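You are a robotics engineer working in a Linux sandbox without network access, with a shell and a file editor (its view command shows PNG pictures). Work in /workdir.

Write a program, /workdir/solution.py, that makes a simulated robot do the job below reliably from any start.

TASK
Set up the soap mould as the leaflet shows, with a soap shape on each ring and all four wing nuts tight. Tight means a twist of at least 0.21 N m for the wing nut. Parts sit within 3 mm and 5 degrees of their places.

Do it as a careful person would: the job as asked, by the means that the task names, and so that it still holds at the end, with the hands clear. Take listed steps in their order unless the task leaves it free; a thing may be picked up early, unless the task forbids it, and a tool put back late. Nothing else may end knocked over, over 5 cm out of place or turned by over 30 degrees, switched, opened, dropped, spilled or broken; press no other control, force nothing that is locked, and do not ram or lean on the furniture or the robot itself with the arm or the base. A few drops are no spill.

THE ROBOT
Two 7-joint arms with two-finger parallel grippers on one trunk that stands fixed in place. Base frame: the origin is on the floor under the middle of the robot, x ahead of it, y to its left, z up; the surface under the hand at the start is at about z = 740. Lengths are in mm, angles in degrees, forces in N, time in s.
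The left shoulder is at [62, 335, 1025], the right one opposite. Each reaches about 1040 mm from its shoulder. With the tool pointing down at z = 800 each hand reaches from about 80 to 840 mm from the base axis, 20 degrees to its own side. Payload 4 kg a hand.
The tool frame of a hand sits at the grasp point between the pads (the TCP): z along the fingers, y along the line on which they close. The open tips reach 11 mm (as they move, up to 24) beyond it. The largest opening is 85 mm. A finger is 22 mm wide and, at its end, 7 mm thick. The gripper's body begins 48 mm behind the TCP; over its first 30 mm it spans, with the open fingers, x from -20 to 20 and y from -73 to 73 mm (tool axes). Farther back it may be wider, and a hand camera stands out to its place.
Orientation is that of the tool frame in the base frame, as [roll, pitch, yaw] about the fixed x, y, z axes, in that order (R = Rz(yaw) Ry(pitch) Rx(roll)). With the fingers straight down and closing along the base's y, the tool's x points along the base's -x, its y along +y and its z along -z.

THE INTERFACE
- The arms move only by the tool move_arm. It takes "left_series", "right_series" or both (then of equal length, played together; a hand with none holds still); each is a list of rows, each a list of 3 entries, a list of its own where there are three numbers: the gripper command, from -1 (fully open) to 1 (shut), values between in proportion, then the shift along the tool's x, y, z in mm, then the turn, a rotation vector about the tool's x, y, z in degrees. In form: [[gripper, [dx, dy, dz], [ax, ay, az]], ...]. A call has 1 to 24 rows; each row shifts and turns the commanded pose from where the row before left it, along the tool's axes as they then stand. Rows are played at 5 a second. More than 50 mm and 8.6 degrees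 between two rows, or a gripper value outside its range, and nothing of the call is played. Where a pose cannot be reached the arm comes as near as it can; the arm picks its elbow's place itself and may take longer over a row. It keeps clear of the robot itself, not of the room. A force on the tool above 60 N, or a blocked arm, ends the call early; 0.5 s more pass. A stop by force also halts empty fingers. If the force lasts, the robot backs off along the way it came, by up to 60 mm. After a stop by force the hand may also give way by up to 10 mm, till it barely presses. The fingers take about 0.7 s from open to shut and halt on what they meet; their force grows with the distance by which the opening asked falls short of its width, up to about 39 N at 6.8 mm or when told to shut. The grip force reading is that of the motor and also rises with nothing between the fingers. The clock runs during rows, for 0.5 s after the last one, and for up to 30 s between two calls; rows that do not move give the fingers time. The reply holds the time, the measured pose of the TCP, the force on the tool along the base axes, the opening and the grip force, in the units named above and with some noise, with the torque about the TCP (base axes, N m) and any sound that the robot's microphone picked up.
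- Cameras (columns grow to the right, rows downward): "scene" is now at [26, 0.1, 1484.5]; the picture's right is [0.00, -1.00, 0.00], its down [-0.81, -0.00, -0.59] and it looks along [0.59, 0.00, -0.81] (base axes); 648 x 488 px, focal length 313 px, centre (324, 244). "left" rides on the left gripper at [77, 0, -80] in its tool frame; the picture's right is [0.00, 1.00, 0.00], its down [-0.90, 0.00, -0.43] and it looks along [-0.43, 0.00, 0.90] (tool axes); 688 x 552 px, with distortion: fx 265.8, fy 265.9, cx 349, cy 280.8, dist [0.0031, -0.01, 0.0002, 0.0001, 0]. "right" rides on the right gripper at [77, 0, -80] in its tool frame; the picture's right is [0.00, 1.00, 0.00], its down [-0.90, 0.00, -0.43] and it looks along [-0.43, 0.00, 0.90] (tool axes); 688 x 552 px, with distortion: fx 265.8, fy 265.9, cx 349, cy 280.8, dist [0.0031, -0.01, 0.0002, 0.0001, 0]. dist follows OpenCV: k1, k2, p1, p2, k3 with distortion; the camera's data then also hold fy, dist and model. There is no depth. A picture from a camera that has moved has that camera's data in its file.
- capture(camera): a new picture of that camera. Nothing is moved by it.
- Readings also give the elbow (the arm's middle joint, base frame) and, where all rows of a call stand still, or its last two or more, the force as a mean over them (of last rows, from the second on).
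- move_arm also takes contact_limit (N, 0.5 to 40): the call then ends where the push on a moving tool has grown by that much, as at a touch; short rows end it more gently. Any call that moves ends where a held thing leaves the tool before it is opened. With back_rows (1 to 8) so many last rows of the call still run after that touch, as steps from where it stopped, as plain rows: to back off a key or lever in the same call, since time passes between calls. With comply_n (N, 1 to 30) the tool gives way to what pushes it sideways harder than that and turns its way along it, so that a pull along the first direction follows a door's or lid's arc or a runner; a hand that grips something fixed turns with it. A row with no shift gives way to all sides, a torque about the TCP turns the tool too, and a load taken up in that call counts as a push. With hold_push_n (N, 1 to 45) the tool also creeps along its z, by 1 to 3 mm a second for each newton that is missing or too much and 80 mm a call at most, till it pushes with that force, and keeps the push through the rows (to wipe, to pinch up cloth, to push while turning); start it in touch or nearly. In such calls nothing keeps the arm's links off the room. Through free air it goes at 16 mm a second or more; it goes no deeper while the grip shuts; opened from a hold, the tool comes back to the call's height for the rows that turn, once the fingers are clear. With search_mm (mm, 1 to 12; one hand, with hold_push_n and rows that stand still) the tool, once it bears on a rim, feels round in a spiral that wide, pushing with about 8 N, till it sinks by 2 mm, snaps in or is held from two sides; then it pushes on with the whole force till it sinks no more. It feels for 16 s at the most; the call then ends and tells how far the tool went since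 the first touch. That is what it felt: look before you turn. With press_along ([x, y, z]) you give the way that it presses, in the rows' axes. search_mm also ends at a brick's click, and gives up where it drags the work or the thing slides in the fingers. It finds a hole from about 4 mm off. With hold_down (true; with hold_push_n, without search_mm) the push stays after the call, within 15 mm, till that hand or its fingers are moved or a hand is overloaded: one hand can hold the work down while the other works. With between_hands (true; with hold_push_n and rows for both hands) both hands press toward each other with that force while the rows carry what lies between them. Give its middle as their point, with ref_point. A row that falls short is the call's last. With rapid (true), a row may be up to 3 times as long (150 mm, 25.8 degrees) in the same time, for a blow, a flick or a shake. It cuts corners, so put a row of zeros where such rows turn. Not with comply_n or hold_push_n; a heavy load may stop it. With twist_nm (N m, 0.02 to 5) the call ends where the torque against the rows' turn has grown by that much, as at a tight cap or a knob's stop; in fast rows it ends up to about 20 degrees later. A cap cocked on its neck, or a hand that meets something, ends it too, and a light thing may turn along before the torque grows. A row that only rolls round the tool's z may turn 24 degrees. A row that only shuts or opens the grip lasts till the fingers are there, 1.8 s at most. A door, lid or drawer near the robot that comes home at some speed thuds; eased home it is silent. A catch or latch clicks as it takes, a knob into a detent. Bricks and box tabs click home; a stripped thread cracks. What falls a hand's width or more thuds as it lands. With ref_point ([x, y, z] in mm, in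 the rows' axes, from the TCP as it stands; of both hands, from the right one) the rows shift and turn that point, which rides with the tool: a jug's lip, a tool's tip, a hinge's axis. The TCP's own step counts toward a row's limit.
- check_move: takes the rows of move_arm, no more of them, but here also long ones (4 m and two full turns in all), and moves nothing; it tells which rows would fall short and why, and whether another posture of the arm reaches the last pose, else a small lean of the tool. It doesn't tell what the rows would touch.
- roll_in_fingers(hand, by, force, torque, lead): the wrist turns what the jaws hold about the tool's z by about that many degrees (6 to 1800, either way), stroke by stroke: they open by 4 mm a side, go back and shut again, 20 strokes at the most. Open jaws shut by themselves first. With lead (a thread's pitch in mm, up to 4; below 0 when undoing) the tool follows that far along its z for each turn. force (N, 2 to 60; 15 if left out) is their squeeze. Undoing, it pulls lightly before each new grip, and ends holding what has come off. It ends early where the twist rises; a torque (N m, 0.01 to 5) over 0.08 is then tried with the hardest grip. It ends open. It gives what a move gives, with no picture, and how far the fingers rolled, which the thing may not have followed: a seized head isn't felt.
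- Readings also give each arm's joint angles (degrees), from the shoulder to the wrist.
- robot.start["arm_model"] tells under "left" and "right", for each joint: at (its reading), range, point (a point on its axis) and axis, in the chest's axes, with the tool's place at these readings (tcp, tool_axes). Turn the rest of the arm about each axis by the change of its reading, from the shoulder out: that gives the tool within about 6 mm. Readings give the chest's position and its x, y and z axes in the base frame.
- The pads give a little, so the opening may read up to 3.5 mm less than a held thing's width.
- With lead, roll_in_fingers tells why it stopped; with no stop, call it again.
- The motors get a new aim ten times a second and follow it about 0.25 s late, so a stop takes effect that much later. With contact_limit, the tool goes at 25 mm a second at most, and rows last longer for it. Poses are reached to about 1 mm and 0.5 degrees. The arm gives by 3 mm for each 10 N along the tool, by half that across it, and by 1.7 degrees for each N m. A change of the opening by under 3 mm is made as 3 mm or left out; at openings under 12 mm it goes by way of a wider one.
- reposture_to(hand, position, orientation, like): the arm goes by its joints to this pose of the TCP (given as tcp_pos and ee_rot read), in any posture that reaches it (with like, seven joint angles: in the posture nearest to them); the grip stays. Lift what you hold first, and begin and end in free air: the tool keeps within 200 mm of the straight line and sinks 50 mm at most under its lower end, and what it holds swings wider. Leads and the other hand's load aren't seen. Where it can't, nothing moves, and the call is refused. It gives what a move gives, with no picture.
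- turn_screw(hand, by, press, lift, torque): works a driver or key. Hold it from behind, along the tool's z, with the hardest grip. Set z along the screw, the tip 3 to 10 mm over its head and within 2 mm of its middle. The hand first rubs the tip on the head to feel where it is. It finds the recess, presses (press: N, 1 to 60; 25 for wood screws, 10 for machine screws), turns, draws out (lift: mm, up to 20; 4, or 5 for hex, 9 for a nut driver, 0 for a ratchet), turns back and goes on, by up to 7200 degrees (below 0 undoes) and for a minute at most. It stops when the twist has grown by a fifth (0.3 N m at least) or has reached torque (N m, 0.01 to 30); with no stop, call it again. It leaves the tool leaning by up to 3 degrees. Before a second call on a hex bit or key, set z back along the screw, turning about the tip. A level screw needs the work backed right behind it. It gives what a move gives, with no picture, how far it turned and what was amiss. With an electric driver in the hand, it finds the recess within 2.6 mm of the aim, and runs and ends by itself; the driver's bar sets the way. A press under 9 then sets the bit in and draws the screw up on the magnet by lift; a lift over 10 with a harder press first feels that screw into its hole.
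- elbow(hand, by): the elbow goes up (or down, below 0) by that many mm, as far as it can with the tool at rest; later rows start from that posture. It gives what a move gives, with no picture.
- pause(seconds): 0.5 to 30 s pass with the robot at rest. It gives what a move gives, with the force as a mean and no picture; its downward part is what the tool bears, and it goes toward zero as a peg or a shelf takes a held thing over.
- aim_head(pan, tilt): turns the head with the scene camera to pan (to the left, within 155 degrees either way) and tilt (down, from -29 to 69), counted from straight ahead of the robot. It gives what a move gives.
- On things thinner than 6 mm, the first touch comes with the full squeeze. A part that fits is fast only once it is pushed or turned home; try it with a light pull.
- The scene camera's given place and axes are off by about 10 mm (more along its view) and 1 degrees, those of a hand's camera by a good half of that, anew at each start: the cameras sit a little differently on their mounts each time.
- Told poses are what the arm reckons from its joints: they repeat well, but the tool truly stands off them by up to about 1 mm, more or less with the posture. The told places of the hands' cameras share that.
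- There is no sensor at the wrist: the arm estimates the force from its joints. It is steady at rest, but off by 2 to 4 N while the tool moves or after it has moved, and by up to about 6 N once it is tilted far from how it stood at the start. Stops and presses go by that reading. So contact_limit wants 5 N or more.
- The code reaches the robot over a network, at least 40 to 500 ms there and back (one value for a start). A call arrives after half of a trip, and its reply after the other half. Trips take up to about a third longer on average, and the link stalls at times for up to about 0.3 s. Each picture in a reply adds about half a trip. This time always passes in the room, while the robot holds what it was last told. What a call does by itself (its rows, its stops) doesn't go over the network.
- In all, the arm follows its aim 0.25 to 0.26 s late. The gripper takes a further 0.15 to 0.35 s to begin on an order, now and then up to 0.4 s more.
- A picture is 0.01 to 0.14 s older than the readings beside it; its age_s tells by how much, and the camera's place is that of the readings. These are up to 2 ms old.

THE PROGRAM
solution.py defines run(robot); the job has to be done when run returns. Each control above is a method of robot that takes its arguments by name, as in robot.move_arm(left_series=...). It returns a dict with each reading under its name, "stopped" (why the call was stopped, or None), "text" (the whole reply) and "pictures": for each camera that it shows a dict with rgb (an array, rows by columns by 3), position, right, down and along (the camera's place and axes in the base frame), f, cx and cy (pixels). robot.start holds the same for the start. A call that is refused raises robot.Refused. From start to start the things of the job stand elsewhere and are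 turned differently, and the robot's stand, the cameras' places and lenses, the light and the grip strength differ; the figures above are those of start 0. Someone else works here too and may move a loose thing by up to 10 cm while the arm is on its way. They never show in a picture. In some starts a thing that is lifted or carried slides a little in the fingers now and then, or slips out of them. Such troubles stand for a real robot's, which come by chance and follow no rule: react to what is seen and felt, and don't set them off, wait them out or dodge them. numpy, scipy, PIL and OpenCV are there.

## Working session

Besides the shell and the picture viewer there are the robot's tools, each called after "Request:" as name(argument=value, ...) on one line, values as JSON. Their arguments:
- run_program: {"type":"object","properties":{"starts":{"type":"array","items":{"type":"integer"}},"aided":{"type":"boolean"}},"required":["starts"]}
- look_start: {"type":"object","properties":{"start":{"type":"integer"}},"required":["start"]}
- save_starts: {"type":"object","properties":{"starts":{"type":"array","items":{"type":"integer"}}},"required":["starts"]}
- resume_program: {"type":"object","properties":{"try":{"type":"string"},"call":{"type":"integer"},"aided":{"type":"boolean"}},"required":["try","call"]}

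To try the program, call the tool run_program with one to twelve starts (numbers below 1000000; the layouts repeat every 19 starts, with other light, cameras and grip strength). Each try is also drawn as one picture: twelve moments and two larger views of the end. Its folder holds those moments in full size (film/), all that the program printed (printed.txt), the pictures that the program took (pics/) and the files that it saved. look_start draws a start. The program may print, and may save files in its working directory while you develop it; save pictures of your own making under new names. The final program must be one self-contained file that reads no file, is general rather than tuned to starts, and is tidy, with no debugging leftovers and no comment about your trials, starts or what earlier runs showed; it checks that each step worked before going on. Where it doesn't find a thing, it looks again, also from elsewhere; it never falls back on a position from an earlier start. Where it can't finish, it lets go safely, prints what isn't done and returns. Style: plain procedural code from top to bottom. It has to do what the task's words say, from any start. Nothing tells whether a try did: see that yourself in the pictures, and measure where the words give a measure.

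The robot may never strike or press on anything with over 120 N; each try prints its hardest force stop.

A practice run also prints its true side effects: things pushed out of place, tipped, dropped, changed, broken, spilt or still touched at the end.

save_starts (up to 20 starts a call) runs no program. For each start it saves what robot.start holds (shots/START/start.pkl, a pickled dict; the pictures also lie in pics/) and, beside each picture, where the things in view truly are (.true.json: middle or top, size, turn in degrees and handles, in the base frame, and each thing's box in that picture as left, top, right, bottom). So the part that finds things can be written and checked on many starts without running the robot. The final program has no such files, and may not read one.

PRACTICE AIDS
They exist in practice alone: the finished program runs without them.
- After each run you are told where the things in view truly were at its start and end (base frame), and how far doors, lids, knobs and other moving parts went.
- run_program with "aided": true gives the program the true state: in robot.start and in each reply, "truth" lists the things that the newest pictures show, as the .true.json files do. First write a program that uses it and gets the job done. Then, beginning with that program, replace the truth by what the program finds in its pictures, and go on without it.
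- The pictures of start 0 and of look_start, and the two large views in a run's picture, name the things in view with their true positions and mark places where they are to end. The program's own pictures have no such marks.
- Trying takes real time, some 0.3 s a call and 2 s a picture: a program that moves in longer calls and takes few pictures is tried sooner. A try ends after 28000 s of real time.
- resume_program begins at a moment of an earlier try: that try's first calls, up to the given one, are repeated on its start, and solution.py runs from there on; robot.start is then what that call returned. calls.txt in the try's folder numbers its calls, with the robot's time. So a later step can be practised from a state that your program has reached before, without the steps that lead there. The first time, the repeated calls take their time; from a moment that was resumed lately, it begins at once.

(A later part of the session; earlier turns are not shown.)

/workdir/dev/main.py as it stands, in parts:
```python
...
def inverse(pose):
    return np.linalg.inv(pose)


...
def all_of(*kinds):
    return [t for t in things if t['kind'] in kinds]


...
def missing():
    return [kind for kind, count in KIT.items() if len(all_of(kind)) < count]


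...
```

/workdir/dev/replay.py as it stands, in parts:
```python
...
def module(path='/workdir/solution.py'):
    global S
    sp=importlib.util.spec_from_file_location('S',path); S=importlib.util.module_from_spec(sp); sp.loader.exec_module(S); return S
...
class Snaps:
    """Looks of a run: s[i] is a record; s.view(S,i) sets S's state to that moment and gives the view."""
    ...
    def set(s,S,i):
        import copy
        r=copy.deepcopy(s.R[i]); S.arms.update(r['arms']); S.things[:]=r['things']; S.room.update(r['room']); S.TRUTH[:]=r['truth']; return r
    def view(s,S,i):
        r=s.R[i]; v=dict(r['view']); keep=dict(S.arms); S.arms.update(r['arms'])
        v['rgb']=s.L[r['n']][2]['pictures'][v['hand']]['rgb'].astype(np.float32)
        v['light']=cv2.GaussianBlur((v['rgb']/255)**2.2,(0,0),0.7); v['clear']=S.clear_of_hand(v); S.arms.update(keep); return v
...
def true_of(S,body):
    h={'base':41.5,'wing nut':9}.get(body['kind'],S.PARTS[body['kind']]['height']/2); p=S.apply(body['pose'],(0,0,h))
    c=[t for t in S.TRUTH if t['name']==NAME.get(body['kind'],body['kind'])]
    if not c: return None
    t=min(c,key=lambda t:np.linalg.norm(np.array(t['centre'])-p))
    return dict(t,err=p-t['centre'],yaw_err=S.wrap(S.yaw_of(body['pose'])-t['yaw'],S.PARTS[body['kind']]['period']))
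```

Request:
run_program(starts=[3,7,4,9,19,20,21,24,25,27,30,31], aided=true)

```text
start 3: the program ran to its end; ended at 123 s after 61 calls; force stops 0; side effects: none; picture: runs/025_start3/film.png
truly, at the start (base frame, mm): mould base middle [466.0, 51.0, 781.0], turned 1.0 degrees; long divider middle [361.0, -228.0, 768.0], turned -90.0 degrees; long wall middle [272.0, 144.0, 760.0], turned -84.0 degrees; end wall middle [395.0, -228.0, 768.0], turned -90.0 degrees; cross divider middle [297.0, -228.0, 768.0], turned -90.0 degrees; clamp bar middle [415.0, 350.0, 746.0], turned -95.0 degrees; long wall middle [343.0, 397.0, 760.0], turned 97.0 degrees; end wall middle [433.0, -228.0, 768.0], turned -90.0 degrees; cross divider middle [329.0, -228.0, 768.0], turned -90.0 degrees; clamp bar middle [509.0, 341.0, 746.0], turned -67.0 degrees; soap heart middle [387.0, -368.0, 752.0], turned -14.0 degrees; soap star middle [535.0, -247.0, 752.0], turned -29.0 degrees; soap flower middle [627.0, -306.0, 752.0], turned -71.0 degrees; soap flower middle [568.0, -160.0, 752.0], turned 89.0 degrees; soap star middle [569.0, -105.0, 752.0], turned -79.0 degrees; soap heart middle [515.0, -133.0, 752.0], turned 70.0 degrees
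truly, at the end (base frame, mm): mould base middle [466.0, 51.0, 781.0], turned 1.0 degrees; long divider middle [361.0, -228.0, 768.0], turned -90.0 degrees; long wall middle [272.0, 144.0, 760.0], turned -84.0 degrees; end wall middle [395.0, -228.0, 768.0], turned -90.0 degrees; cross divider middle [297.0, -228.0, 768.0], turned -90.0 degrees; clamp bar middle [415.0, 350.0, 746.0], turned -95.0 degrees; long wall middle [343.0, 397.0, 760.0], turned 97.0 degrees; end wall middle [433.0, -228.0, 768.0], turned -90.0 degrees; cross divider middle [329.0, -228.0, 768.0], turned -90.0 degrees; clamp bar middle [509.0, 341.0, 746.0], turned -67.0 degrees; soap heart middle [387.0, -368.0, 752.0], turned -14.0 degrees; soap star middle [535.0, -247.0, 752.0], turned -29.0 degrees; soap flower middle [627.0, -306.0, 752.0], turned -71.0 degrees; soap flower middle [568.0, -160.0, 752.0], turned 89.0 degrees; soap star middle [569.0, -105.0, 752.0], turned -79.0 degrees; soap heart middle [515.0, -133.0, 752.0], turned 70.0 degrees
Giving up: survey only.
Not done: 2 x long wall to set, 2 x clamp bar to set, 2 x end wall to set, 1 x long divider to set, 2 x cross divider to set, 2 x heart to set, 2 x fl

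start 7: the program ran to its end; ended at 132 s after 58 calls; force stops 0; side effects: none; picture: runs/025_start7/film.png
truly, at the start (base frame, mm): mould base middle [418.0, 81.0, 781.0], turned -173.0 degrees; long divider middle [363.0, -184.0, 768.0], turned -124.0 degrees; long wall middle [266.0, 395.0, 760.0], turned -92.0 degrees; end wall middle [391.0, -202.0, 768.0], turned -124.0 degrees; cross divider middle [310.0, -148.0, 768.0], turned -124.0 degrees; clamp bar middle [390.0, 379.0, 746.0], turned -92.0 degrees; long wall middle [331.0, 416.0, 760.0], turned 96.0 degrees; end wall middle [423.0, -224.0, 768.0], turned -124.0 degrees; cross divider middle [336.0, -166.0, 768.0], turned -124.0 degrees; clamp bar middle [477.0, 336.0, 746.0], turned -98.0 degrees; soap heart middle [572.0, -102.0, 752.0], turned -22.0 degrees; soap star middle [390.0, -354.0, 752.0], turned 106.0 degrees; soap flower middle [606.0, 183.0, 752.0], turned 162.0 degrees; soap flower middle [518.0, -287.0, 752.0], turned 105.0 degrees; soap star middle [577.0, -380.0, 752.0], turned 157.0 degrees; soap heart middle [573.0, -230.0, 752.0], turned 172.0 degrees
truly, at the end (base frame, mm): mould base middle [418.0, 81.0, 781.0], turned -173.0 degrees; long divider middle [363.0, -184.0, 768.0], turned -124.0 degrees; long wall middle [266.0, 395.0, 760.0], turned -92.0 degrees; end wall middle [391.0, -202.0, 768.0], turned -124.0 degrees; cross divider middle [310.0, -148.0, 768.0], turned -124.0 degrees; clamp bar middle [390.0, 379.0, 746.0], turned -92.0 degrees; long wall middle [331.0, 416.0, 760.0], turned 96.0 degrees; end wall middle [423.0, -224.0, 768.0], turned -124.0 degrees; cross divider middle [336.0, -166.0, 768.0], turned -124.0 degrees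; clamp bar middle [477.0, 336.0, 746.0], turned -98.0 degrees; soap heart middle [572.0, -102.0, 752.0], turned -22.0 degrees; soap star middle [390.0, -354.0, 752.0], turned 106.0 degrees; soap flower middle [606.0, 183.0, 752.0], turned 162.0 degrees; soap flower middle [518.0, -287.0, 752.0], turned 105.0 degrees; soap star middle [577.0, -380.0, 752.0], turned 157.0 degrees; soap heart middle [573.0, -230.0, 752.0], turned 172.0 degrees
Giving up: survey only.
Not done: 2 x long wall to set, 2 x clamp bar to set, 2 x end wall to set, 1 x long divider to set, 2 x cross divider to set, 2 x heart to set, 2 x fl

start 4: the program ran to its end; ended at 125 s after 59 calls; force stops 0; side effects: none; picture: runs/025_start4/film.png
truly, at the start (base frame, mm): mould base middle [545.0, 120.0, 781.0], turned -90.0 degrees; long divider middle [438.0, -216.0, 768.0], turned -96.0 degrees; long wall middle [394.0, 436.0, 760.0], turned -84.0 degrees; end wall middle [472.0, -219.0, 768.0], turned -96.0 degrees; cross divider middle [374.0, -209.0, 768.0], turned -96.0 degrees; clamp bar middle [595.0, 455.0, 746.0], turned -17.0 degrees; long wall middle [445.0, 425.0, 760.0], turned 90.0 degrees; end wall middle [645.0, -66.0, 760.0], turned 178.0 degrees; cross divider middle [406.0, -212.0, 768.0], turned -96.0 degrees; clamp bar middle [606.0, 618.0, 746.0], turned 15.0 degrees; soap heart middle [458.0, -65.0, 752.0], turned 169.0 degrees; soap star middle [724.0, -253.0, 752.0], turned 5.0 degrees; soap flower middle [384.0, 95.0, 752.0], turned 121.0 degrees; soap flower middle [834.0, -163.0, 752.0], turned 12.0 degrees; soap star middle [734.0, -189.0, 752.0], turned -91.0 degrees; soap heart middle [640.0, -203.0, 752.0], turned 78.0 degrees
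truly, at the end (base frame, mm): mould base middle [545.0, 120.0, 781.0], turned -90.0 degrees; long divider middle [438.0, -216.0, 768.0], turned -96.0 degrees; long wall middle [394.0, 436.0, 760.0], turned -84.0 degrees; end wall middle [472.0, -219.0, 768.0], turned -96.0 degrees; cross divider middle [374.0, -209.0, 768.0], turned -96.0 degrees; clamp bar middle [595.0, 455.0, 746.0], turned -17.0 degrees; long wall middle [445.0, 425.0, 760.0], turned 90.0 degrees; end wall middle [645.0, -66.0, 760.0], turned 178.0 degrees; cross divider middle [406.0, -212.0, 768.0], turned -96.0 degrees; clamp bar middle [606.0, 618.0, 746.0], turned 15.0 degrees; soap heart middle [458.0, -65.0, 752.0], turned 169.0 degrees; soap star middle [724.0, -253.0, 752.0], turned 5.0 degrees; soap flower middle [384.0, 95.0, 752.0], turned 121.0 degrees; soap flower middle [834.0, -163.0, 752.0], turned 12.0 degrees; soap star middle [734.0, -189.0, 752.0], turned -91.0 degrees; soap heart middle [640.0, -203.0, 752.0], turned 78.0 degrees
Giving up: survey only.
Not done: 2 x long wall to set, 2 x clamp bar to set, 2 x end wall to set, 1 x long divider to set, 2 x cross divider to set, 2 x heart to set, 2 x fl

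start 9: the program ran to its end; ended at 75 s after 32 calls; force stops 0; side effects: none; picture: runs/025_start9/film.png
truly, at the start (base frame, mm): mould base middle [467.0, -75.0, 781.0], turned 8.0 degrees; long divider middle [489.0, -348.0, 768.0], turned -99.0 degrees; long wall middle [327.0, 196.0, 760.0], turned -86.0 degrees; end wall middle [523.0, -354.0, 768.0], turned -99.0 degrees; cross divider middle [426.0, -338.0, 768.0], turned -99.0 degrees; clamp bar middle [457.0, 210.0, 746.0], turned -90.0 degrees; long wall middle [398.0, 207.0, 760.0], turned 87.0 degrees; end wall middle [560.0, -360.0, 768.0], turned -99.0 degrees; cross divider middle [458.0, -343.0, 768.0], turned -99.0 degrees; clamp bar middle [609.0, 333.0, 746.0], turned -1.0 degrees; soap heart middle [557.0, -536.0, 752.0], turned 2.0 degrees; soap star middle [652.0, -177.0, 752.0], turned -62.0 degrees; soap flower middle [657.0, -110.0, 752.0], turned -123.0 degrees; soap flower middle [651.0, -385.0, 752.0], turned -128.0 degrees; soap star middle [621.0, -494.0, 752.0], turned -124.0 degrees; soap heart middle [622.0, -561.0, 752.0], turned 18.0 degrees
truly, at the end (base frame, mm): mould base middle [467.0, -75.0, 781.0], turned 8.0 degrees; long divider middle [489.0, -348.0, 768.0], turned -99.0 degrees; long wall middle [327.0, 196.0, 760.0], turned -86.0 degrees; end wall middle [523.0, -354.0, 768.0], turned -99.0 degrees; cross divider middle [426.0, -338.0, 768.0], turned -99.0 degrees; clamp bar middle [457.0, 210.0, 746.0], turned -90.0 degrees; long wall middle [398.0, 207.0, 760.0], turned 87.0 degrees; end wall middle [560.0, -360.0, 768.0], turned -99.0 degrees; cross divider middle [458.0, -343.0, 768.0], turned -99.0 degrees; clamp bar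 middle [609.0, 333.0, 746.0], turned -1.0 degrees; soap heart middle [557.0, -536.0, 752.0], turned 2.0 degrees; soap star middle [652.0, -177.0, 752.0], turned -62.0 degrees; soap flower middle [657.0, -110.0, 752.0], turned -123.0 degrees; soap flower middle [651.0, -385.0, 752.0], turned -128.0 degrees; soap star middle [621.0, -494.0, 752.0], turned -124.0 degrees; soap heart middle [622.0, -561.0, 752.0], turned 18.0 degrees
Giving up: the left camera does not show the mould base well enough.
Not done: 2 x long wall to set, 2 x clamp bar to set, 2 x end wall to set, 1 x long divider to set, 2 x cross divider to set, 2 x heart to set, 2 x fl

start 19: the program ran to its end; ended at 121 s after 54 calls; force stops 0; side effects: none; picture: runs/025_start19/film.png
truly, at the start (base frame, mm): mould base middle [543.0, -51.0, 781.0], turned -90.0 degrees; long divider middle [444.0, -313.0, 768.0], turned -85.0 degrees; long wall middle [390.0, 48.0, 760.0], turned -85.0 degrees; end wall middle [478.0, -310.0, 768.0], turned -85.0 degrees; cross divider middle [380.0, -319.0, 768.0], turned -85.0 degrees; clamp bar middle [507.0, 260.0, 746.0], turned -90.0 degrees; long wall middle [452.0, 263.0, 760.0], turned 87.0 degrees; end wall middle [516.0, -307.0, 768.0], turned -85.0 degrees; cross divider middle [412.0, -316.0, 768.0], turned -85.0 degrees; clamp bar middle [609.0, 234.0, 746.0], turned 90.0 degrees; soap heart middle [485.0, -483.0, 752.0], turned -69.0 degrees; soap star middle [799.0, -413.0, 752.0], turned 163.0 degrees; soap flower middle [791.0, -273.0, 752.0], turned 72.0 degrees; soap flower middle [586.0, -253.0, 752.0], turned 10.0 degrees; soap star middle [644.0, -432.0, 752.0], turned -32.0 degrees; soap heart middle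 [698.0, -146.0, 752.0], turned 91.0 degrees
truly, at the end (base frame, mm): mould base middle [543.0, -51.0, 781.0], turned -90.0 degrees; long divider middle [444.0, -313.0, 768.0], turned -85.0 degrees; long wall middle [390.0, 48.0, 760.0], turned -85.0 degrees; end wall middle [478.0, -310.0, 768.0], turned -85.0 degrees; cross divider middle [380.0, -319.0, 768.0], turned -85.0 degrees; clamp bar middle [507.0, 260.0, 746.0], turned -90.0 degrees; long wall middle [452.0, 263.0, 760.0], turned 87.0 degrees; end wall middle [516.0, -307.0, 768.0], turned -85.0 degrees; cross divider middle [412.0, -316.0, 768.0], turned -85.0 degrees; clamp bar middle [609.0, 234.0, 746.0], turned 90.0 degrees; soap heart middle [485.0, -483.0, 752.0], turned -69.0 degrees; soap star middle [799.0, -413.0, 752.0], turned 163.0 degrees; soap flower middle [791.0, -273.0, 752.0], turned 72.0 degrees; soap flower middle [586.0, -253.0, 752.0], turned 10.0 degrees; soap star middle [644.0, -432.0, 752.0], turned -32.0 degrees; soap heart middle [698.0, -146.0, 752.0], turned 91.0 degrees
Giving up: survey only.
Not done: 2 x long wall to set, 2 x clamp bar to set, 2 x end wall to set, 1 x long divider to set, 2 x cross divider to set, 2 x heart to set, 2 x fl

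start 20: the program ran to its end; ended at 115 s after 57 calls; force stops 0; side effects: none; picture: runs/025_start20/film.png
truly, at the start (base frame, mm): mould base middle [539.0, 49.0, 781.0], turned -89.0 degrees; long divider middle [441.0, -206.0, 768.0], turned -91.0 degrees; long wall middle [398.0, 409.0, 760.0], turned -91.0 degrees; end wall middle [475.0, -206.0, 768.0], turned -91.0 degrees; cross divider middle [377.0, -205.0, 768.0], turned -91.0 degrees; clamp bar middle [507.0, 360.0, 746.0], turned -90.0 degrees; long wall middle [443.0, 474.0, 760.0], turned -86.0 degrees; end wall middle [513.0, -206.0, 768.0], turned -91.0 degrees; cross divider middle [409.0, -205.0, 768.0], turned -91.0 degrees; clamp bar middle [608.0, 349.0, 746.0], turned 89.0 degrees; soap heart middle [698.0, -291.0, 752.0], turned -24.0 degrees; soap star middle [622.0, -145.0, 752.0], turned 102.0 degrees; soap flower middle [781.0, -351.0, 752.0], turned -66.0 degrees; soap flower middle [669.0, -228.0, 752.0], turned -9.0 degrees; soap star middle [593.0, -275.0, 752.0], turned -88.0 degrees; soap heart middle [456.0, -342.0, 752.0], turned -144.0 degrees
truly, at the end (base frame, mm): mould base middle [539.0, 49.0, 781.0], turned -89.0 degrees; long divider middle [441.0, -206.0, 768.0], turned -91.0 degrees; long wall middle [398.0, 409.0, 760.0], turned -91.0 degrees; end wall middle [475.0, -206.0, 768.0], turned -91.0 degrees; cross divider middle [377.0, -205.0, 768.0], turned -91.0 degrees; clamp bar middle [507.0, 360.0, 746.0], turned -90.0 degrees; long wall middle [443.0, 474.0, 760.0], turned -86.0 degrees; end wall middle [513.0, -206.0, 768.0], turned -91.0 degrees; cross divider middle [409.0, -205.0, 768.0], turned -91.0 degrees;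 clamp bar middle [608.0, 349.0, 746.0], turned 89.0 degrees; soap heart middle [698.0, -291.0, 752.0], turned -24.0 degrees; soap star middle [622.0, -145.0, 752.0], turned 102.0 degrees; soap flower middle [781.0, -351.0, 752.0], turned -66.0 degrees; soap flower middle [669.0, -228.0, 752.0], turned -9.0 degrees; soap star middle [593.0, -275.0, 752.0], turned -88.0 degrees; soap heart middle [456.0, -342.0, 752.0], turned -144.0 degrees
Giving up: survey only.
Not done: 2 x long wall to set, 2 x clamp bar to set, 2 x end wall to set, 1 x long divider to set, 2 x cross divider to set, 2 x heart to set, 2 x fl

start 21: the program ran to its end; ended at 113 s after 56 calls; force stops 0; side effects: none; picture: runs/025_start21/film.png
truly, at the start (base frame, mm): mould base middle [371.0, -52.0, 781.0], turned 0.0 degrees; long divider middle [356.0, -270.0, 768.0], turned -90.0 degrees; long wall middle [276.0, 232.0, 760.0], turned -83.0 degrees; end wall middle [554.0, -235.0, 760.0], turned -150.0 degrees; cross divider middle [292.0, -270.0, 768.0], turned -90.0 degrees; clamp bar middle [404.0, 313.0, 746.0], turned 92.0 degrees; long wall middle [342.0, 331.0, 760.0], turned 90.0 degrees; end wall middle [428.0, -270.0, 768.0], turned -90.0 degrees; cross divider middle [324.0, -270.0, 768.0], turned -90.0 degrees; clamp bar middle [494.0, 335.0, 746.0], turned -110.0 degrees; soap heart middle [557.0, -35.0, 752.0], turned 69.0 degrees; soap star middle [608.0, -395.0, 752.0], turned -17.0 degrees; soap flower middle [565.0, -141.0, 752.0], turned -28.0 degrees; soap flower middle [698.0, -335.0, 752.0], turned -76.0 degrees; soap star middle [522.0, -349.0, 752.0], turned 11.0 degrees; soap heart middle [633.0, -76.0, 752.0], turned 48.0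 degrees
truly, at the end (base frame, mm): mould base middle [371.0, -52.0, 781.0], turned 0.0 degrees; long divider middle [356.0, -270.0, 768.0], turned -90.0 degrees; long wall middle [276.0, 232.0, 760.0], turned -83.0 degrees; end wall middle [554.0, -235.0, 760.0], turned -150.0 degrees; cross divider middle [292.0, -270.0, 768.0], turned -90.0 degrees; clamp bar middle [404.0, 313.0, 746.0], turned 92.0 degrees; long wall middle [342.0, 331.0, 760.0], turned 90.0 degrees; end wall middle [428.0, -270.0, 768.0], turned -90.0 degrees; cross divider middle [324.0, -270.0, 768.0], turned -90.0 degrees; clamp bar middle [494.0, 335.0, 746.0], turned -110.0 degrees; soap heart middle [557.0, -35.0, 752.0], turned 69.0 degrees; soap star middle [608.0, -395.0, 752.0], turned -17.0 degrees; soap flower middle [565.0, -141.0, 752.0], turned -28.0 degrees; soap flower middle [698.0, -335.0, 752.0], turned -76.0 degrees; soap star middle [522.0, -349.0, 752.0], turned 11.0 degrees; soap heart middle [633.0, -76.0, 752.0], turned 48.0 degrees
Giving up: survey only.
Not done: 2 x long wall to set, 2 x clamp bar to set, 2 x end wall to set, 1 x long divider to set, 2 x cross divider to set, 2 x heart to set, 2 x fl

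start 24: the program ran to its end; ended at 119 s after 56 calls; force stops 0; side effects: none; picture: runs/025_start24/film.png
truly, at the start (base frame, mm): mould base middle [390.0, 58.0, 781.0], turned -2.0 degrees; long divider middle [321.0, -162.0, 768.0], turned -98.0 degrees; long wall middle [230.0, 379.0, 760.0], turned -88.0 degrees; end wall middle [355.0, -166.0, 768.0], turned -98.0 degrees; cross divider middle [258.0, -153.0, 768.0], turned -98.0 degrees; clamp bar middle [370.0, 435.0, 746.0], turned -89.0 degrees; long wall middle [292.0, 418.0, 760.0], turned 84.0 degrees; end wall middle [392.0, -171.0, 768.0], turned -98.0 degrees; cross divider middle [289.0, -157.0, 768.0], turned -98.0 degrees; clamp bar middle [477.0, 318.0, 746.0], turned -120.0 degrees; soap heart middle [646.0, -192.0, 752.0], turned 24.0 degrees; soap star middle [433.0, -339.0, 752.0], turned 108.0 degrees; soap flower middle [506.0, -110.0, 752.0], turned -150.0 degrees; soap flower middle [553.0, -321.0, 752.0], turned -148.0 degrees; soap star middle [475.0, -252.0, 752.0], turned -158.0 degrees; soap heart middle [212.0, -14.0, 752.0], turned 66.0 degrees
truly, at the end (base frame, mm): mould base middle [390.0, 58.0, 781.0], turned -2.0 degrees; long divider middle [321.0, -162.0, 768.0], turned -98.0 degrees; long wall middle [230.0, 379.0, 760.0], turned -88.0 degrees; end wall middle [355.0, -166.0, 768.0], turned -98.0 degrees; cross divider middle [258.0, -153.0, 768.0], turned -98.0 degrees; clamp bar middle [370.0, 435.0, 746.0], turned -89.0 degrees; long wall middle [292.0, 418.0, 760.0], turned 84.0 degrees; end wall middle [392.0, -171.0, 768.0], turned -98.0 degrees; cross divider middle [289.0, -157.0, 768.0], turned -98.0 degrees; clamp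 bar middle [477.0, 318.0, 746.0], turned -120.0 degrees; soap heart middle [646.0, -192.0, 752.0], turned 24.0 degrees; soap star middle [433.0, -339.0, 752.0], turned 108.0 degrees; soap flower middle [506.0, -110.0, 752.0], turned -150.0 degrees; soap flower middle [553.0, -321.0, 752.0], turned -148.0 degrees; soap star middle [475.0, -252.0, 752.0], turned -158.0 degrees; soap heart middle [212.0, -14.0, 752.0], turned 66.0 degrees
Giving up: survey only.
Not done: 2 x long wall to set, 2 x clamp bar to set, 2 x end wall to set, 1 x long divider to set, 2 x cross divider to set, 2 x heart to set, 2 x fl

start 25: the program ran to its end; ended at 111 s after 56 calls; force stops 0; side effects: none; picture: runs/025_start25/film.png
truly, at the start (base frame, mm): mould base middle [434.0, 100.0, 781.0], turned -178.0 degrees; long divider middle [356.0, -220.0, 768.0], turned -90.0 degrees; long wall middle [299.0, 391.0, 760.0], turned -90.0 degrees; end wall middle [255.0, -192.0, 760.0], turned -90.0 degrees; cross divider middle [292.0, -220.0, 768.0], turned -90.0 degrees; clamp bar middle [417.0, 347.0, 746.0], turned 88.0 degrees; long wall middle [368.0, 400.0, 760.0], turned 90.0 degrees; end wall middle [465.0, -165.0, 760.0], turned 92.0 degrees; cross divider middle [324.0, -220.0, 768.0], turned -90.0 degrees; clamp bar middle [471.0, 360.0, 746.0], turned -90.0 degrees; soap heart middle [627.0, -60.0, 752.0], turned -165.0 degrees; soap star middle [574.0, -315.0, 752.0], turned 157.0 degrees; soap flower middle [540.0, -135.0, 752.0], turned 161.0 degrees; soap flower middle [588.0, -380.0, 752.0], turned -129.0 degrees; soap star middle [602.0, -122.0, 752.0], turned 157.0 degrees; soap heart middle [566.0, -215.0, 752.0], turned -28.0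 degrees
truly, at the end (base frame, mm): mould base middle [434.0, 100.0, 781.0], turned -178.0 degrees; long divider middle [356.0, -220.0, 768.0], turned -90.0 degrees; long wall middle [299.0, 391.0, 760.0], turned -90.0 degrees; end wall middle [255.0, -192.0, 760.0], turned -90.0 degrees; cross divider middle [292.0, -220.0, 768.0], turned -90.0 degrees; clamp bar middle [417.0, 347.0, 746.0], turned 88.0 degrees; long wall middle [368.0, 400.0, 760.0], turned 90.0 degrees; end wall middle [465.0, -165.0, 760.0], turned 92.0 degrees; cross divider middle [324.0, -220.0, 768.0], turned -90.0 degrees; clamp bar middle [471.0, 360.0, 746.0], turned -90.0 degrees; soap heart middle [627.0, -60.0, 752.0], turned -165.0 degrees; soap star middle [574.0, -315.0, 752.0], turned 157.0 degrees; soap flower middle [540.0, -135.0, 752.0], turned 161.0 degrees; soap flower middle [588.0, -380.0, 752.0], turned -129.0 degrees; soap star middle [602.0, -122.0, 752.0], turned 157.0 degrees; soap heart middle [566.0, -215.0, 752.0], turned -28.0 degrees
Giving up: survey only.
Not done: 2 x long wall to set, 2 x clamp bar to set, 2 x end wall to set, 1 x long divider to set, 2 x cross divider to set, 2 x heart to set, 2 x fl

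start 27: the program ran to its end; ended at 140 s after 62 calls; force stops 0; side effects: none; picture: runs/025_start27/film.png
truly, at the start (base frame, mm): mould base middle [400.0, 7.0, 781.0], turned -176.0 degrees; long divider middle [342.0, -246.0, 768.0], turned -89.0 degrees; long wall middle [304.0, 311.0, 760.0], turned 89.0 degrees; end wall middle [454.0, -438.0, 760.0], turned 170.0 degrees; cross divider middle [278.0, -247.0, 768.0], turned -89.0 degrees; clamp bar middle [415.0, 279.0, 746.0], turned -94.0 degrees; long wall middle [348.0, 313.0, 760.0], turned 93.0 degrees; end wall middle [414.0, -245.0, 768.0], turned -89.0 degrees; cross divider middle [310.0, -246.0, 768.0], turned -89.0 degrees; clamp bar middle [475.0, 248.0, 746.0], turned -92.0 degrees; soap heart middle [584.0, -60.0, 752.0], turned -163.0 degrees; soap star middle [538.0, -303.0, 752.0], turned -101.0 degrees; soap flower middle [519.0, -194.0, 752.0], turned 123.0 degrees; soap flower middle [597.0, -402.0, 752.0], turned -90.0 degrees; soap star middle [614.0, -176.0, 752.0], turned 175.0 degrees; soap heart middle [603.0, -119.0, 752.0], turned 89.0 degrees
truly, at the end (base frame, mm): mould base middle [400.0, 7.0, 781.0], turned -176.0 degrees; long divider middle [342.0, -246.0, 768.0], turned -89.0 degrees; long wall middle [304.0, 311.0, 760.0], turned 89.0 degrees; end wall middle [454.0, -438.0, 760.0], turned 170.0 degrees; cross divider middle [278.0, -247.0, 768.0], turned -89.0 degrees; clamp bar middle [415.0, 279.0, 746.0], turned -94.0 degrees; long wall middle [348.0, 313.0, 760.0], turned 93.0 degrees; end wall middle [414.0, -245.0, 768.0], turned -89.0 degrees; cross divider middle [310.0, -246.0, 768.0], turned -89.0 degrees; clamp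 bar middle [475.0, 248.0, 746.0], turned -92.0 degrees; soap heart middle [584.0, -60.0, 752.0], turned -163.0 degrees; soap star middle [538.0, -303.0, 752.0], turned -101.0 degrees; soap flower middle [519.0, -194.0, 752.0], turned 123.0 degrees; soap flower middle [597.0, -402.0, 752.0], turned -90.0 degrees; soap star middle [614.0, -176.0, 752.0], turned 175.0 degrees; soap heart middle [603.0, -119.0, 752.0], turned 89.0 degrees
Giving up: survey only.
Not done: 2 x long wall to set, 2 x clamp bar to set, 2 x end wall to set, 1 x long divider to set, 2 x cross divider to set, 2 x heart to set, 2 x fl

start 30: the program ran to its end; ended at 142 s after 63 calls; force stops 0; side effects: none; picture: runs/025_start30/film.png
truly, at the start (base frame, mm): mould base middle [495.0, -80.0, 781.0], turned -90.0 degrees; long divider middle [384.0, -342.0, 768.0], turned -89.0 degrees; long wall middle [315.0, -64.0, 760.0], turned -96.0 degrees; end wall middle [418.0, -342.0, 768.0], turned -89.0 degrees; cross divider middle [320.0, -344.0, 768.0], turned -89.0 degrees; clamp bar middle [470.0, 212.0, 746.0], turned -79.0 degrees; long wall middle [356.0, 214.0, 760.0], turned 99.0 degrees; end wall middle [537.0, -524.0, 760.0], turned 98.0 degrees; cross divider middle [352.0, -343.0, 768.0], turned -89.0 degrees; clamp bar middle [556.0, 180.0, 746.0], turned -94.0 degrees; soap heart middle [548.0, -259.0, 752.0], turned 11.0 degrees; soap star middle [540.0, -373.0, 752.0], turned -147.0 degrees; soap flower middle [737.0, -380.0, 752.0], turned 17.0 degrees; soap flower middle [630.0, -486.0, 752.0], turned -111.0 degrees; soap star middle [674.0, -397.0, 752.0], turned 138.0 degrees; soap heart middle [655.0, -228.0, 752.0], turned 16.0 degrees
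truly, at the end (base frame, mm): mould base middle [495.0, -80.0, 781.0], turned -90.0 degrees; long divider middle [384.0, -342.0, 768.0], turned -89.0 degrees; long wall middle [315.0, -64.0, 760.0], turned -96.0 degrees; end wall middle [418.0, -342.0, 768.0], turned -89.0 degrees; cross divider middle [320.0, -344.0, 768.0], turned -89.0 degrees; clamp bar middle [470.0, 212.0, 746.0], turned -79.0 degrees; long wall middle [356.0, 214.0, 760.0], turned 99.0 degrees; end wall middle [537.0, -524.0, 760.0], turned 98.0 degrees; cross divider middle [352.0, -343.0, 768.0], turned -89.0 degrees; clamp bar middle [556.0, 180.0, 746.0], turned -94.0 degrees; soap heart middle [548.0, -259.0, 752.0], turned 11.0 degrees; soap star middle [540.0, -373.0, 752.0], turned -147.0 degrees; soap flower middle [737.0, -380.0, 752.0], turned 17.0 degrees; soap flower middle [630.0, -486.0, 752.0], turned -111.0 degrees; soap star middle [674.0, -397.0, 752.0], turned 138.0 degrees; soap heart middle [655.0, -228.0, 752.0], turned 16.0 degrees
Giving up: survey only.
Not done: 2 x long wall to set, 2 x clamp bar to set, 2 x end wall to set, 1 x long divider to set, 2 x cross divider to set, 2 x heart to set, 2 x fl

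start 31: the program ran to its end; ended at 110 s after 54 calls; force stops 0; side effects: none; picture: runs/025_start31/film.png
truly, at the start (base frame, mm): mould base middle [514.0, -20.0, 781.0], turned -96.0 degrees; long divider middle [440.0, -323.0, 768.0], turned -92.0 degrees; long wall middle [345.0, 337.0, 760.0], turned -93.0 degrees; end wall middle [588.0, -497.0, 760.0], turned -169.0 degrees; cross divider middle [376.0, -320.0, 768.0], turned -92.0 degrees; clamp bar middle [449.0, 321.0, 746.0], turned 89.0 degrees; long wall middle [395.0, 275.0, 760.0], turned 90.0 degrees; end wall middle [512.0, -325.0, 768.0], turned -92.0 degrees; cross divider middle [408.0, -321.0, 768.0], turned -92.0 degrees; clamp bar middle [504.0, 251.0, 746.0], turned -89.0 degrees; soap heart middle [570.0, -216.0, 752.0], turned -83.0 degrees; soap star middle [494.0, -204.0, 752.0], turned 169.0 degrees; soap flower middle [639.0, -238.0, 752.0], turned -129.0 degrees; soap flower middle [673.0, -404.0, 752.0], turned -11.0 degrees; soap star middle [336.0, -179.0, 752.0], turned -49.0 degrees; soap heart middle [332.0, -55.0, 752.0], turned 8.0 degrees
truly, at the end (base frame, mm): mould base middle [514.0, -20.0, 781.0], turned -96.0 degrees; long divider middle [440.0, -323.0, 768.0], turned -92.0 degrees; long wall middle [345.0, 337.0, 760.0], turned -93.0 degrees; end wall middle [588.0, -497.0, 760.0], turned -169.0 degrees; cross divider middle [376.0, -320.0, 768.0], turned -92.0 degrees; clamp bar middle [449.0, 321.0, 746.0], turned 89.0 degrees; long wall middle [395.0, 275.0, 760.0], turned 90.0 degrees; end wall middle [512.0, -325.0, 768.0], turned -92.0 degrees; cross divider middle [408.0, -321.0, 768.0], turned -92.0 degrees; clamp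 bar middle [504.0, 251.0, 746.0], turned -89.0 degrees; soap heart middle [570.0, -216.0, 752.0], turned -83.0 degrees; soap star middle [494.0, -204.0, 752.0], turned 169.0 degrees; soap flower middle [639.0, -238.0, 752.0], turned -129.0 degrees; soap flower middle [673.0, -404.0, 752.0], turned -11.0 degrees; soap star middle [336.0, -179.0, 752.0], turned -49.0 degrees; soap heart middle [332.0, -55.0, 752.0], turned 8.0 degrees
Giving up: survey only.
Not done: 2 x long wall to set, 2 x clamp bar to set, 2 x end wall to set, 1 x long divider to set, 2 x cross divider to set, 2 x heart to set, 2 x fl
```

```bash
cd /workdir; export OMP_NUM_THREADS=1; cat > /tmp/s1.py <<'E'
import sys,glob; sys.path.insert(0,'/workdir/dev')
from replay import *
S=module(); out={}
for run in sorted(glob.glob('runs/025_*'))+['runs/024_start10','runs/024_start18','runs/024_start14']:
    run=run[5:]; P=Snaps(run); I=[k for k,r in enumerate(P.R) if r['caller']=='read_leaflet']
    if not I: continue
    r=P.set(S,I[0]); pl=np.array([t['pose'][:2,3] for t in S.things if t['kind']!='rack']); r['room']['table']=(pl.min(0),pl.max(0)); out[run]=(r['arms'],r['things'],r['room'])
    errs=[true_of(S,t) for t in S.things if t['kind'] not in('leaflet','rack','wing nut','star')]; errs=[e for e in errs if e]
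    cal=[l.split()[-2] for l in open('runs/%s/debug.txt'%run) if 'calibrated to' in l]
    L=S.inverse(S.all_of('leaflet')[0]['pose']); B=S.inverse(S.all_of('base')[0]['pose'])
    print(run[4:],S.missing(),'maxerr %.1f'%max(np.abs(e['err']).max() for e in errs),cal[1::2] or cal,'nuts',[t['pose'][:2,3].round().astype(int).tolist() for t in S.all_of('wing nut')])
pickle.dump(out,open('dev/surveys.pkl','wb'))
P=Snaps('025_start9'); cv2.imwrite('/tmp/o.png',np.hstack([P.view(S,i)['rgb'][...,::-1] for i in (2,4)]).astype(np.uint8))
E
python3 /tmp/s1.py
```

```text
start19 [] maxerr 1.2 ['0.17', '0.18'] nuts [[371, 254], [491, 487], [675, 147], [718, 297]]
start20 [] maxerr 1.8 ['0.23', '0.26'] nuts [[442, 274], [709, 108], [702, 223], [669, 352]]
start21 [] maxerr 1.7 ['0.21', '0.21'] nuts [[411, 149], [652, 360], [632, 449], [690, 285]]
start24 [] maxerr 0.8 ['0.19', '0.15'] nuts [[609, 381], [513, 479], [583, 599], [649, 423]]
start25 [] maxerr 0.8 ['0.20', '0.15'] nuts [[534, 463], [566, 258], [615, 240], [622, 398]]
start27 [] maxerr 0.7 ['0.22', '0.22'] nuts [[555, 176], [298, 154], [562, 227], [606, 33]]
start3 [] maxerr 1.1 ['0.25', '0.17'] nuts [[456, 525], [404, 208], [617, 348], [574, 500]]
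start30 [] maxerr 1.3 ['0.15', '0.17'] nuts [[431, 367], [714, 200], [636, 117], [663, 253]]
start31 [] maxerr 8.0 ['0.14', '0.52'] nuts [[517, 390], [667, 53], [637, 273], [588, 236]]
start4 [] maxerr 1.4 ['0.15', '0.16'] nuts [[692, 265], [366, 264], [518, 315], [605, 363]]
start7 [] maxerr 1.6 ['0.22', '0.29'] nuts [[575, 463], [610, 116], [556, 539], [597, 284]]
start10 [] maxerr 1.6 ['0.16'] nuts [[331, 56], [764, 170], [803, 367], [610, 264]]
start18 [] maxerr 1.0 ['0.21'] nuts [[557, 452], [749, 79], [786, 291], [794, 154]]
start14 [] maxerr 1.7 ['0.32'] nuts [[547, 493], [420, 423], [578, 574], [569, 344]]
```

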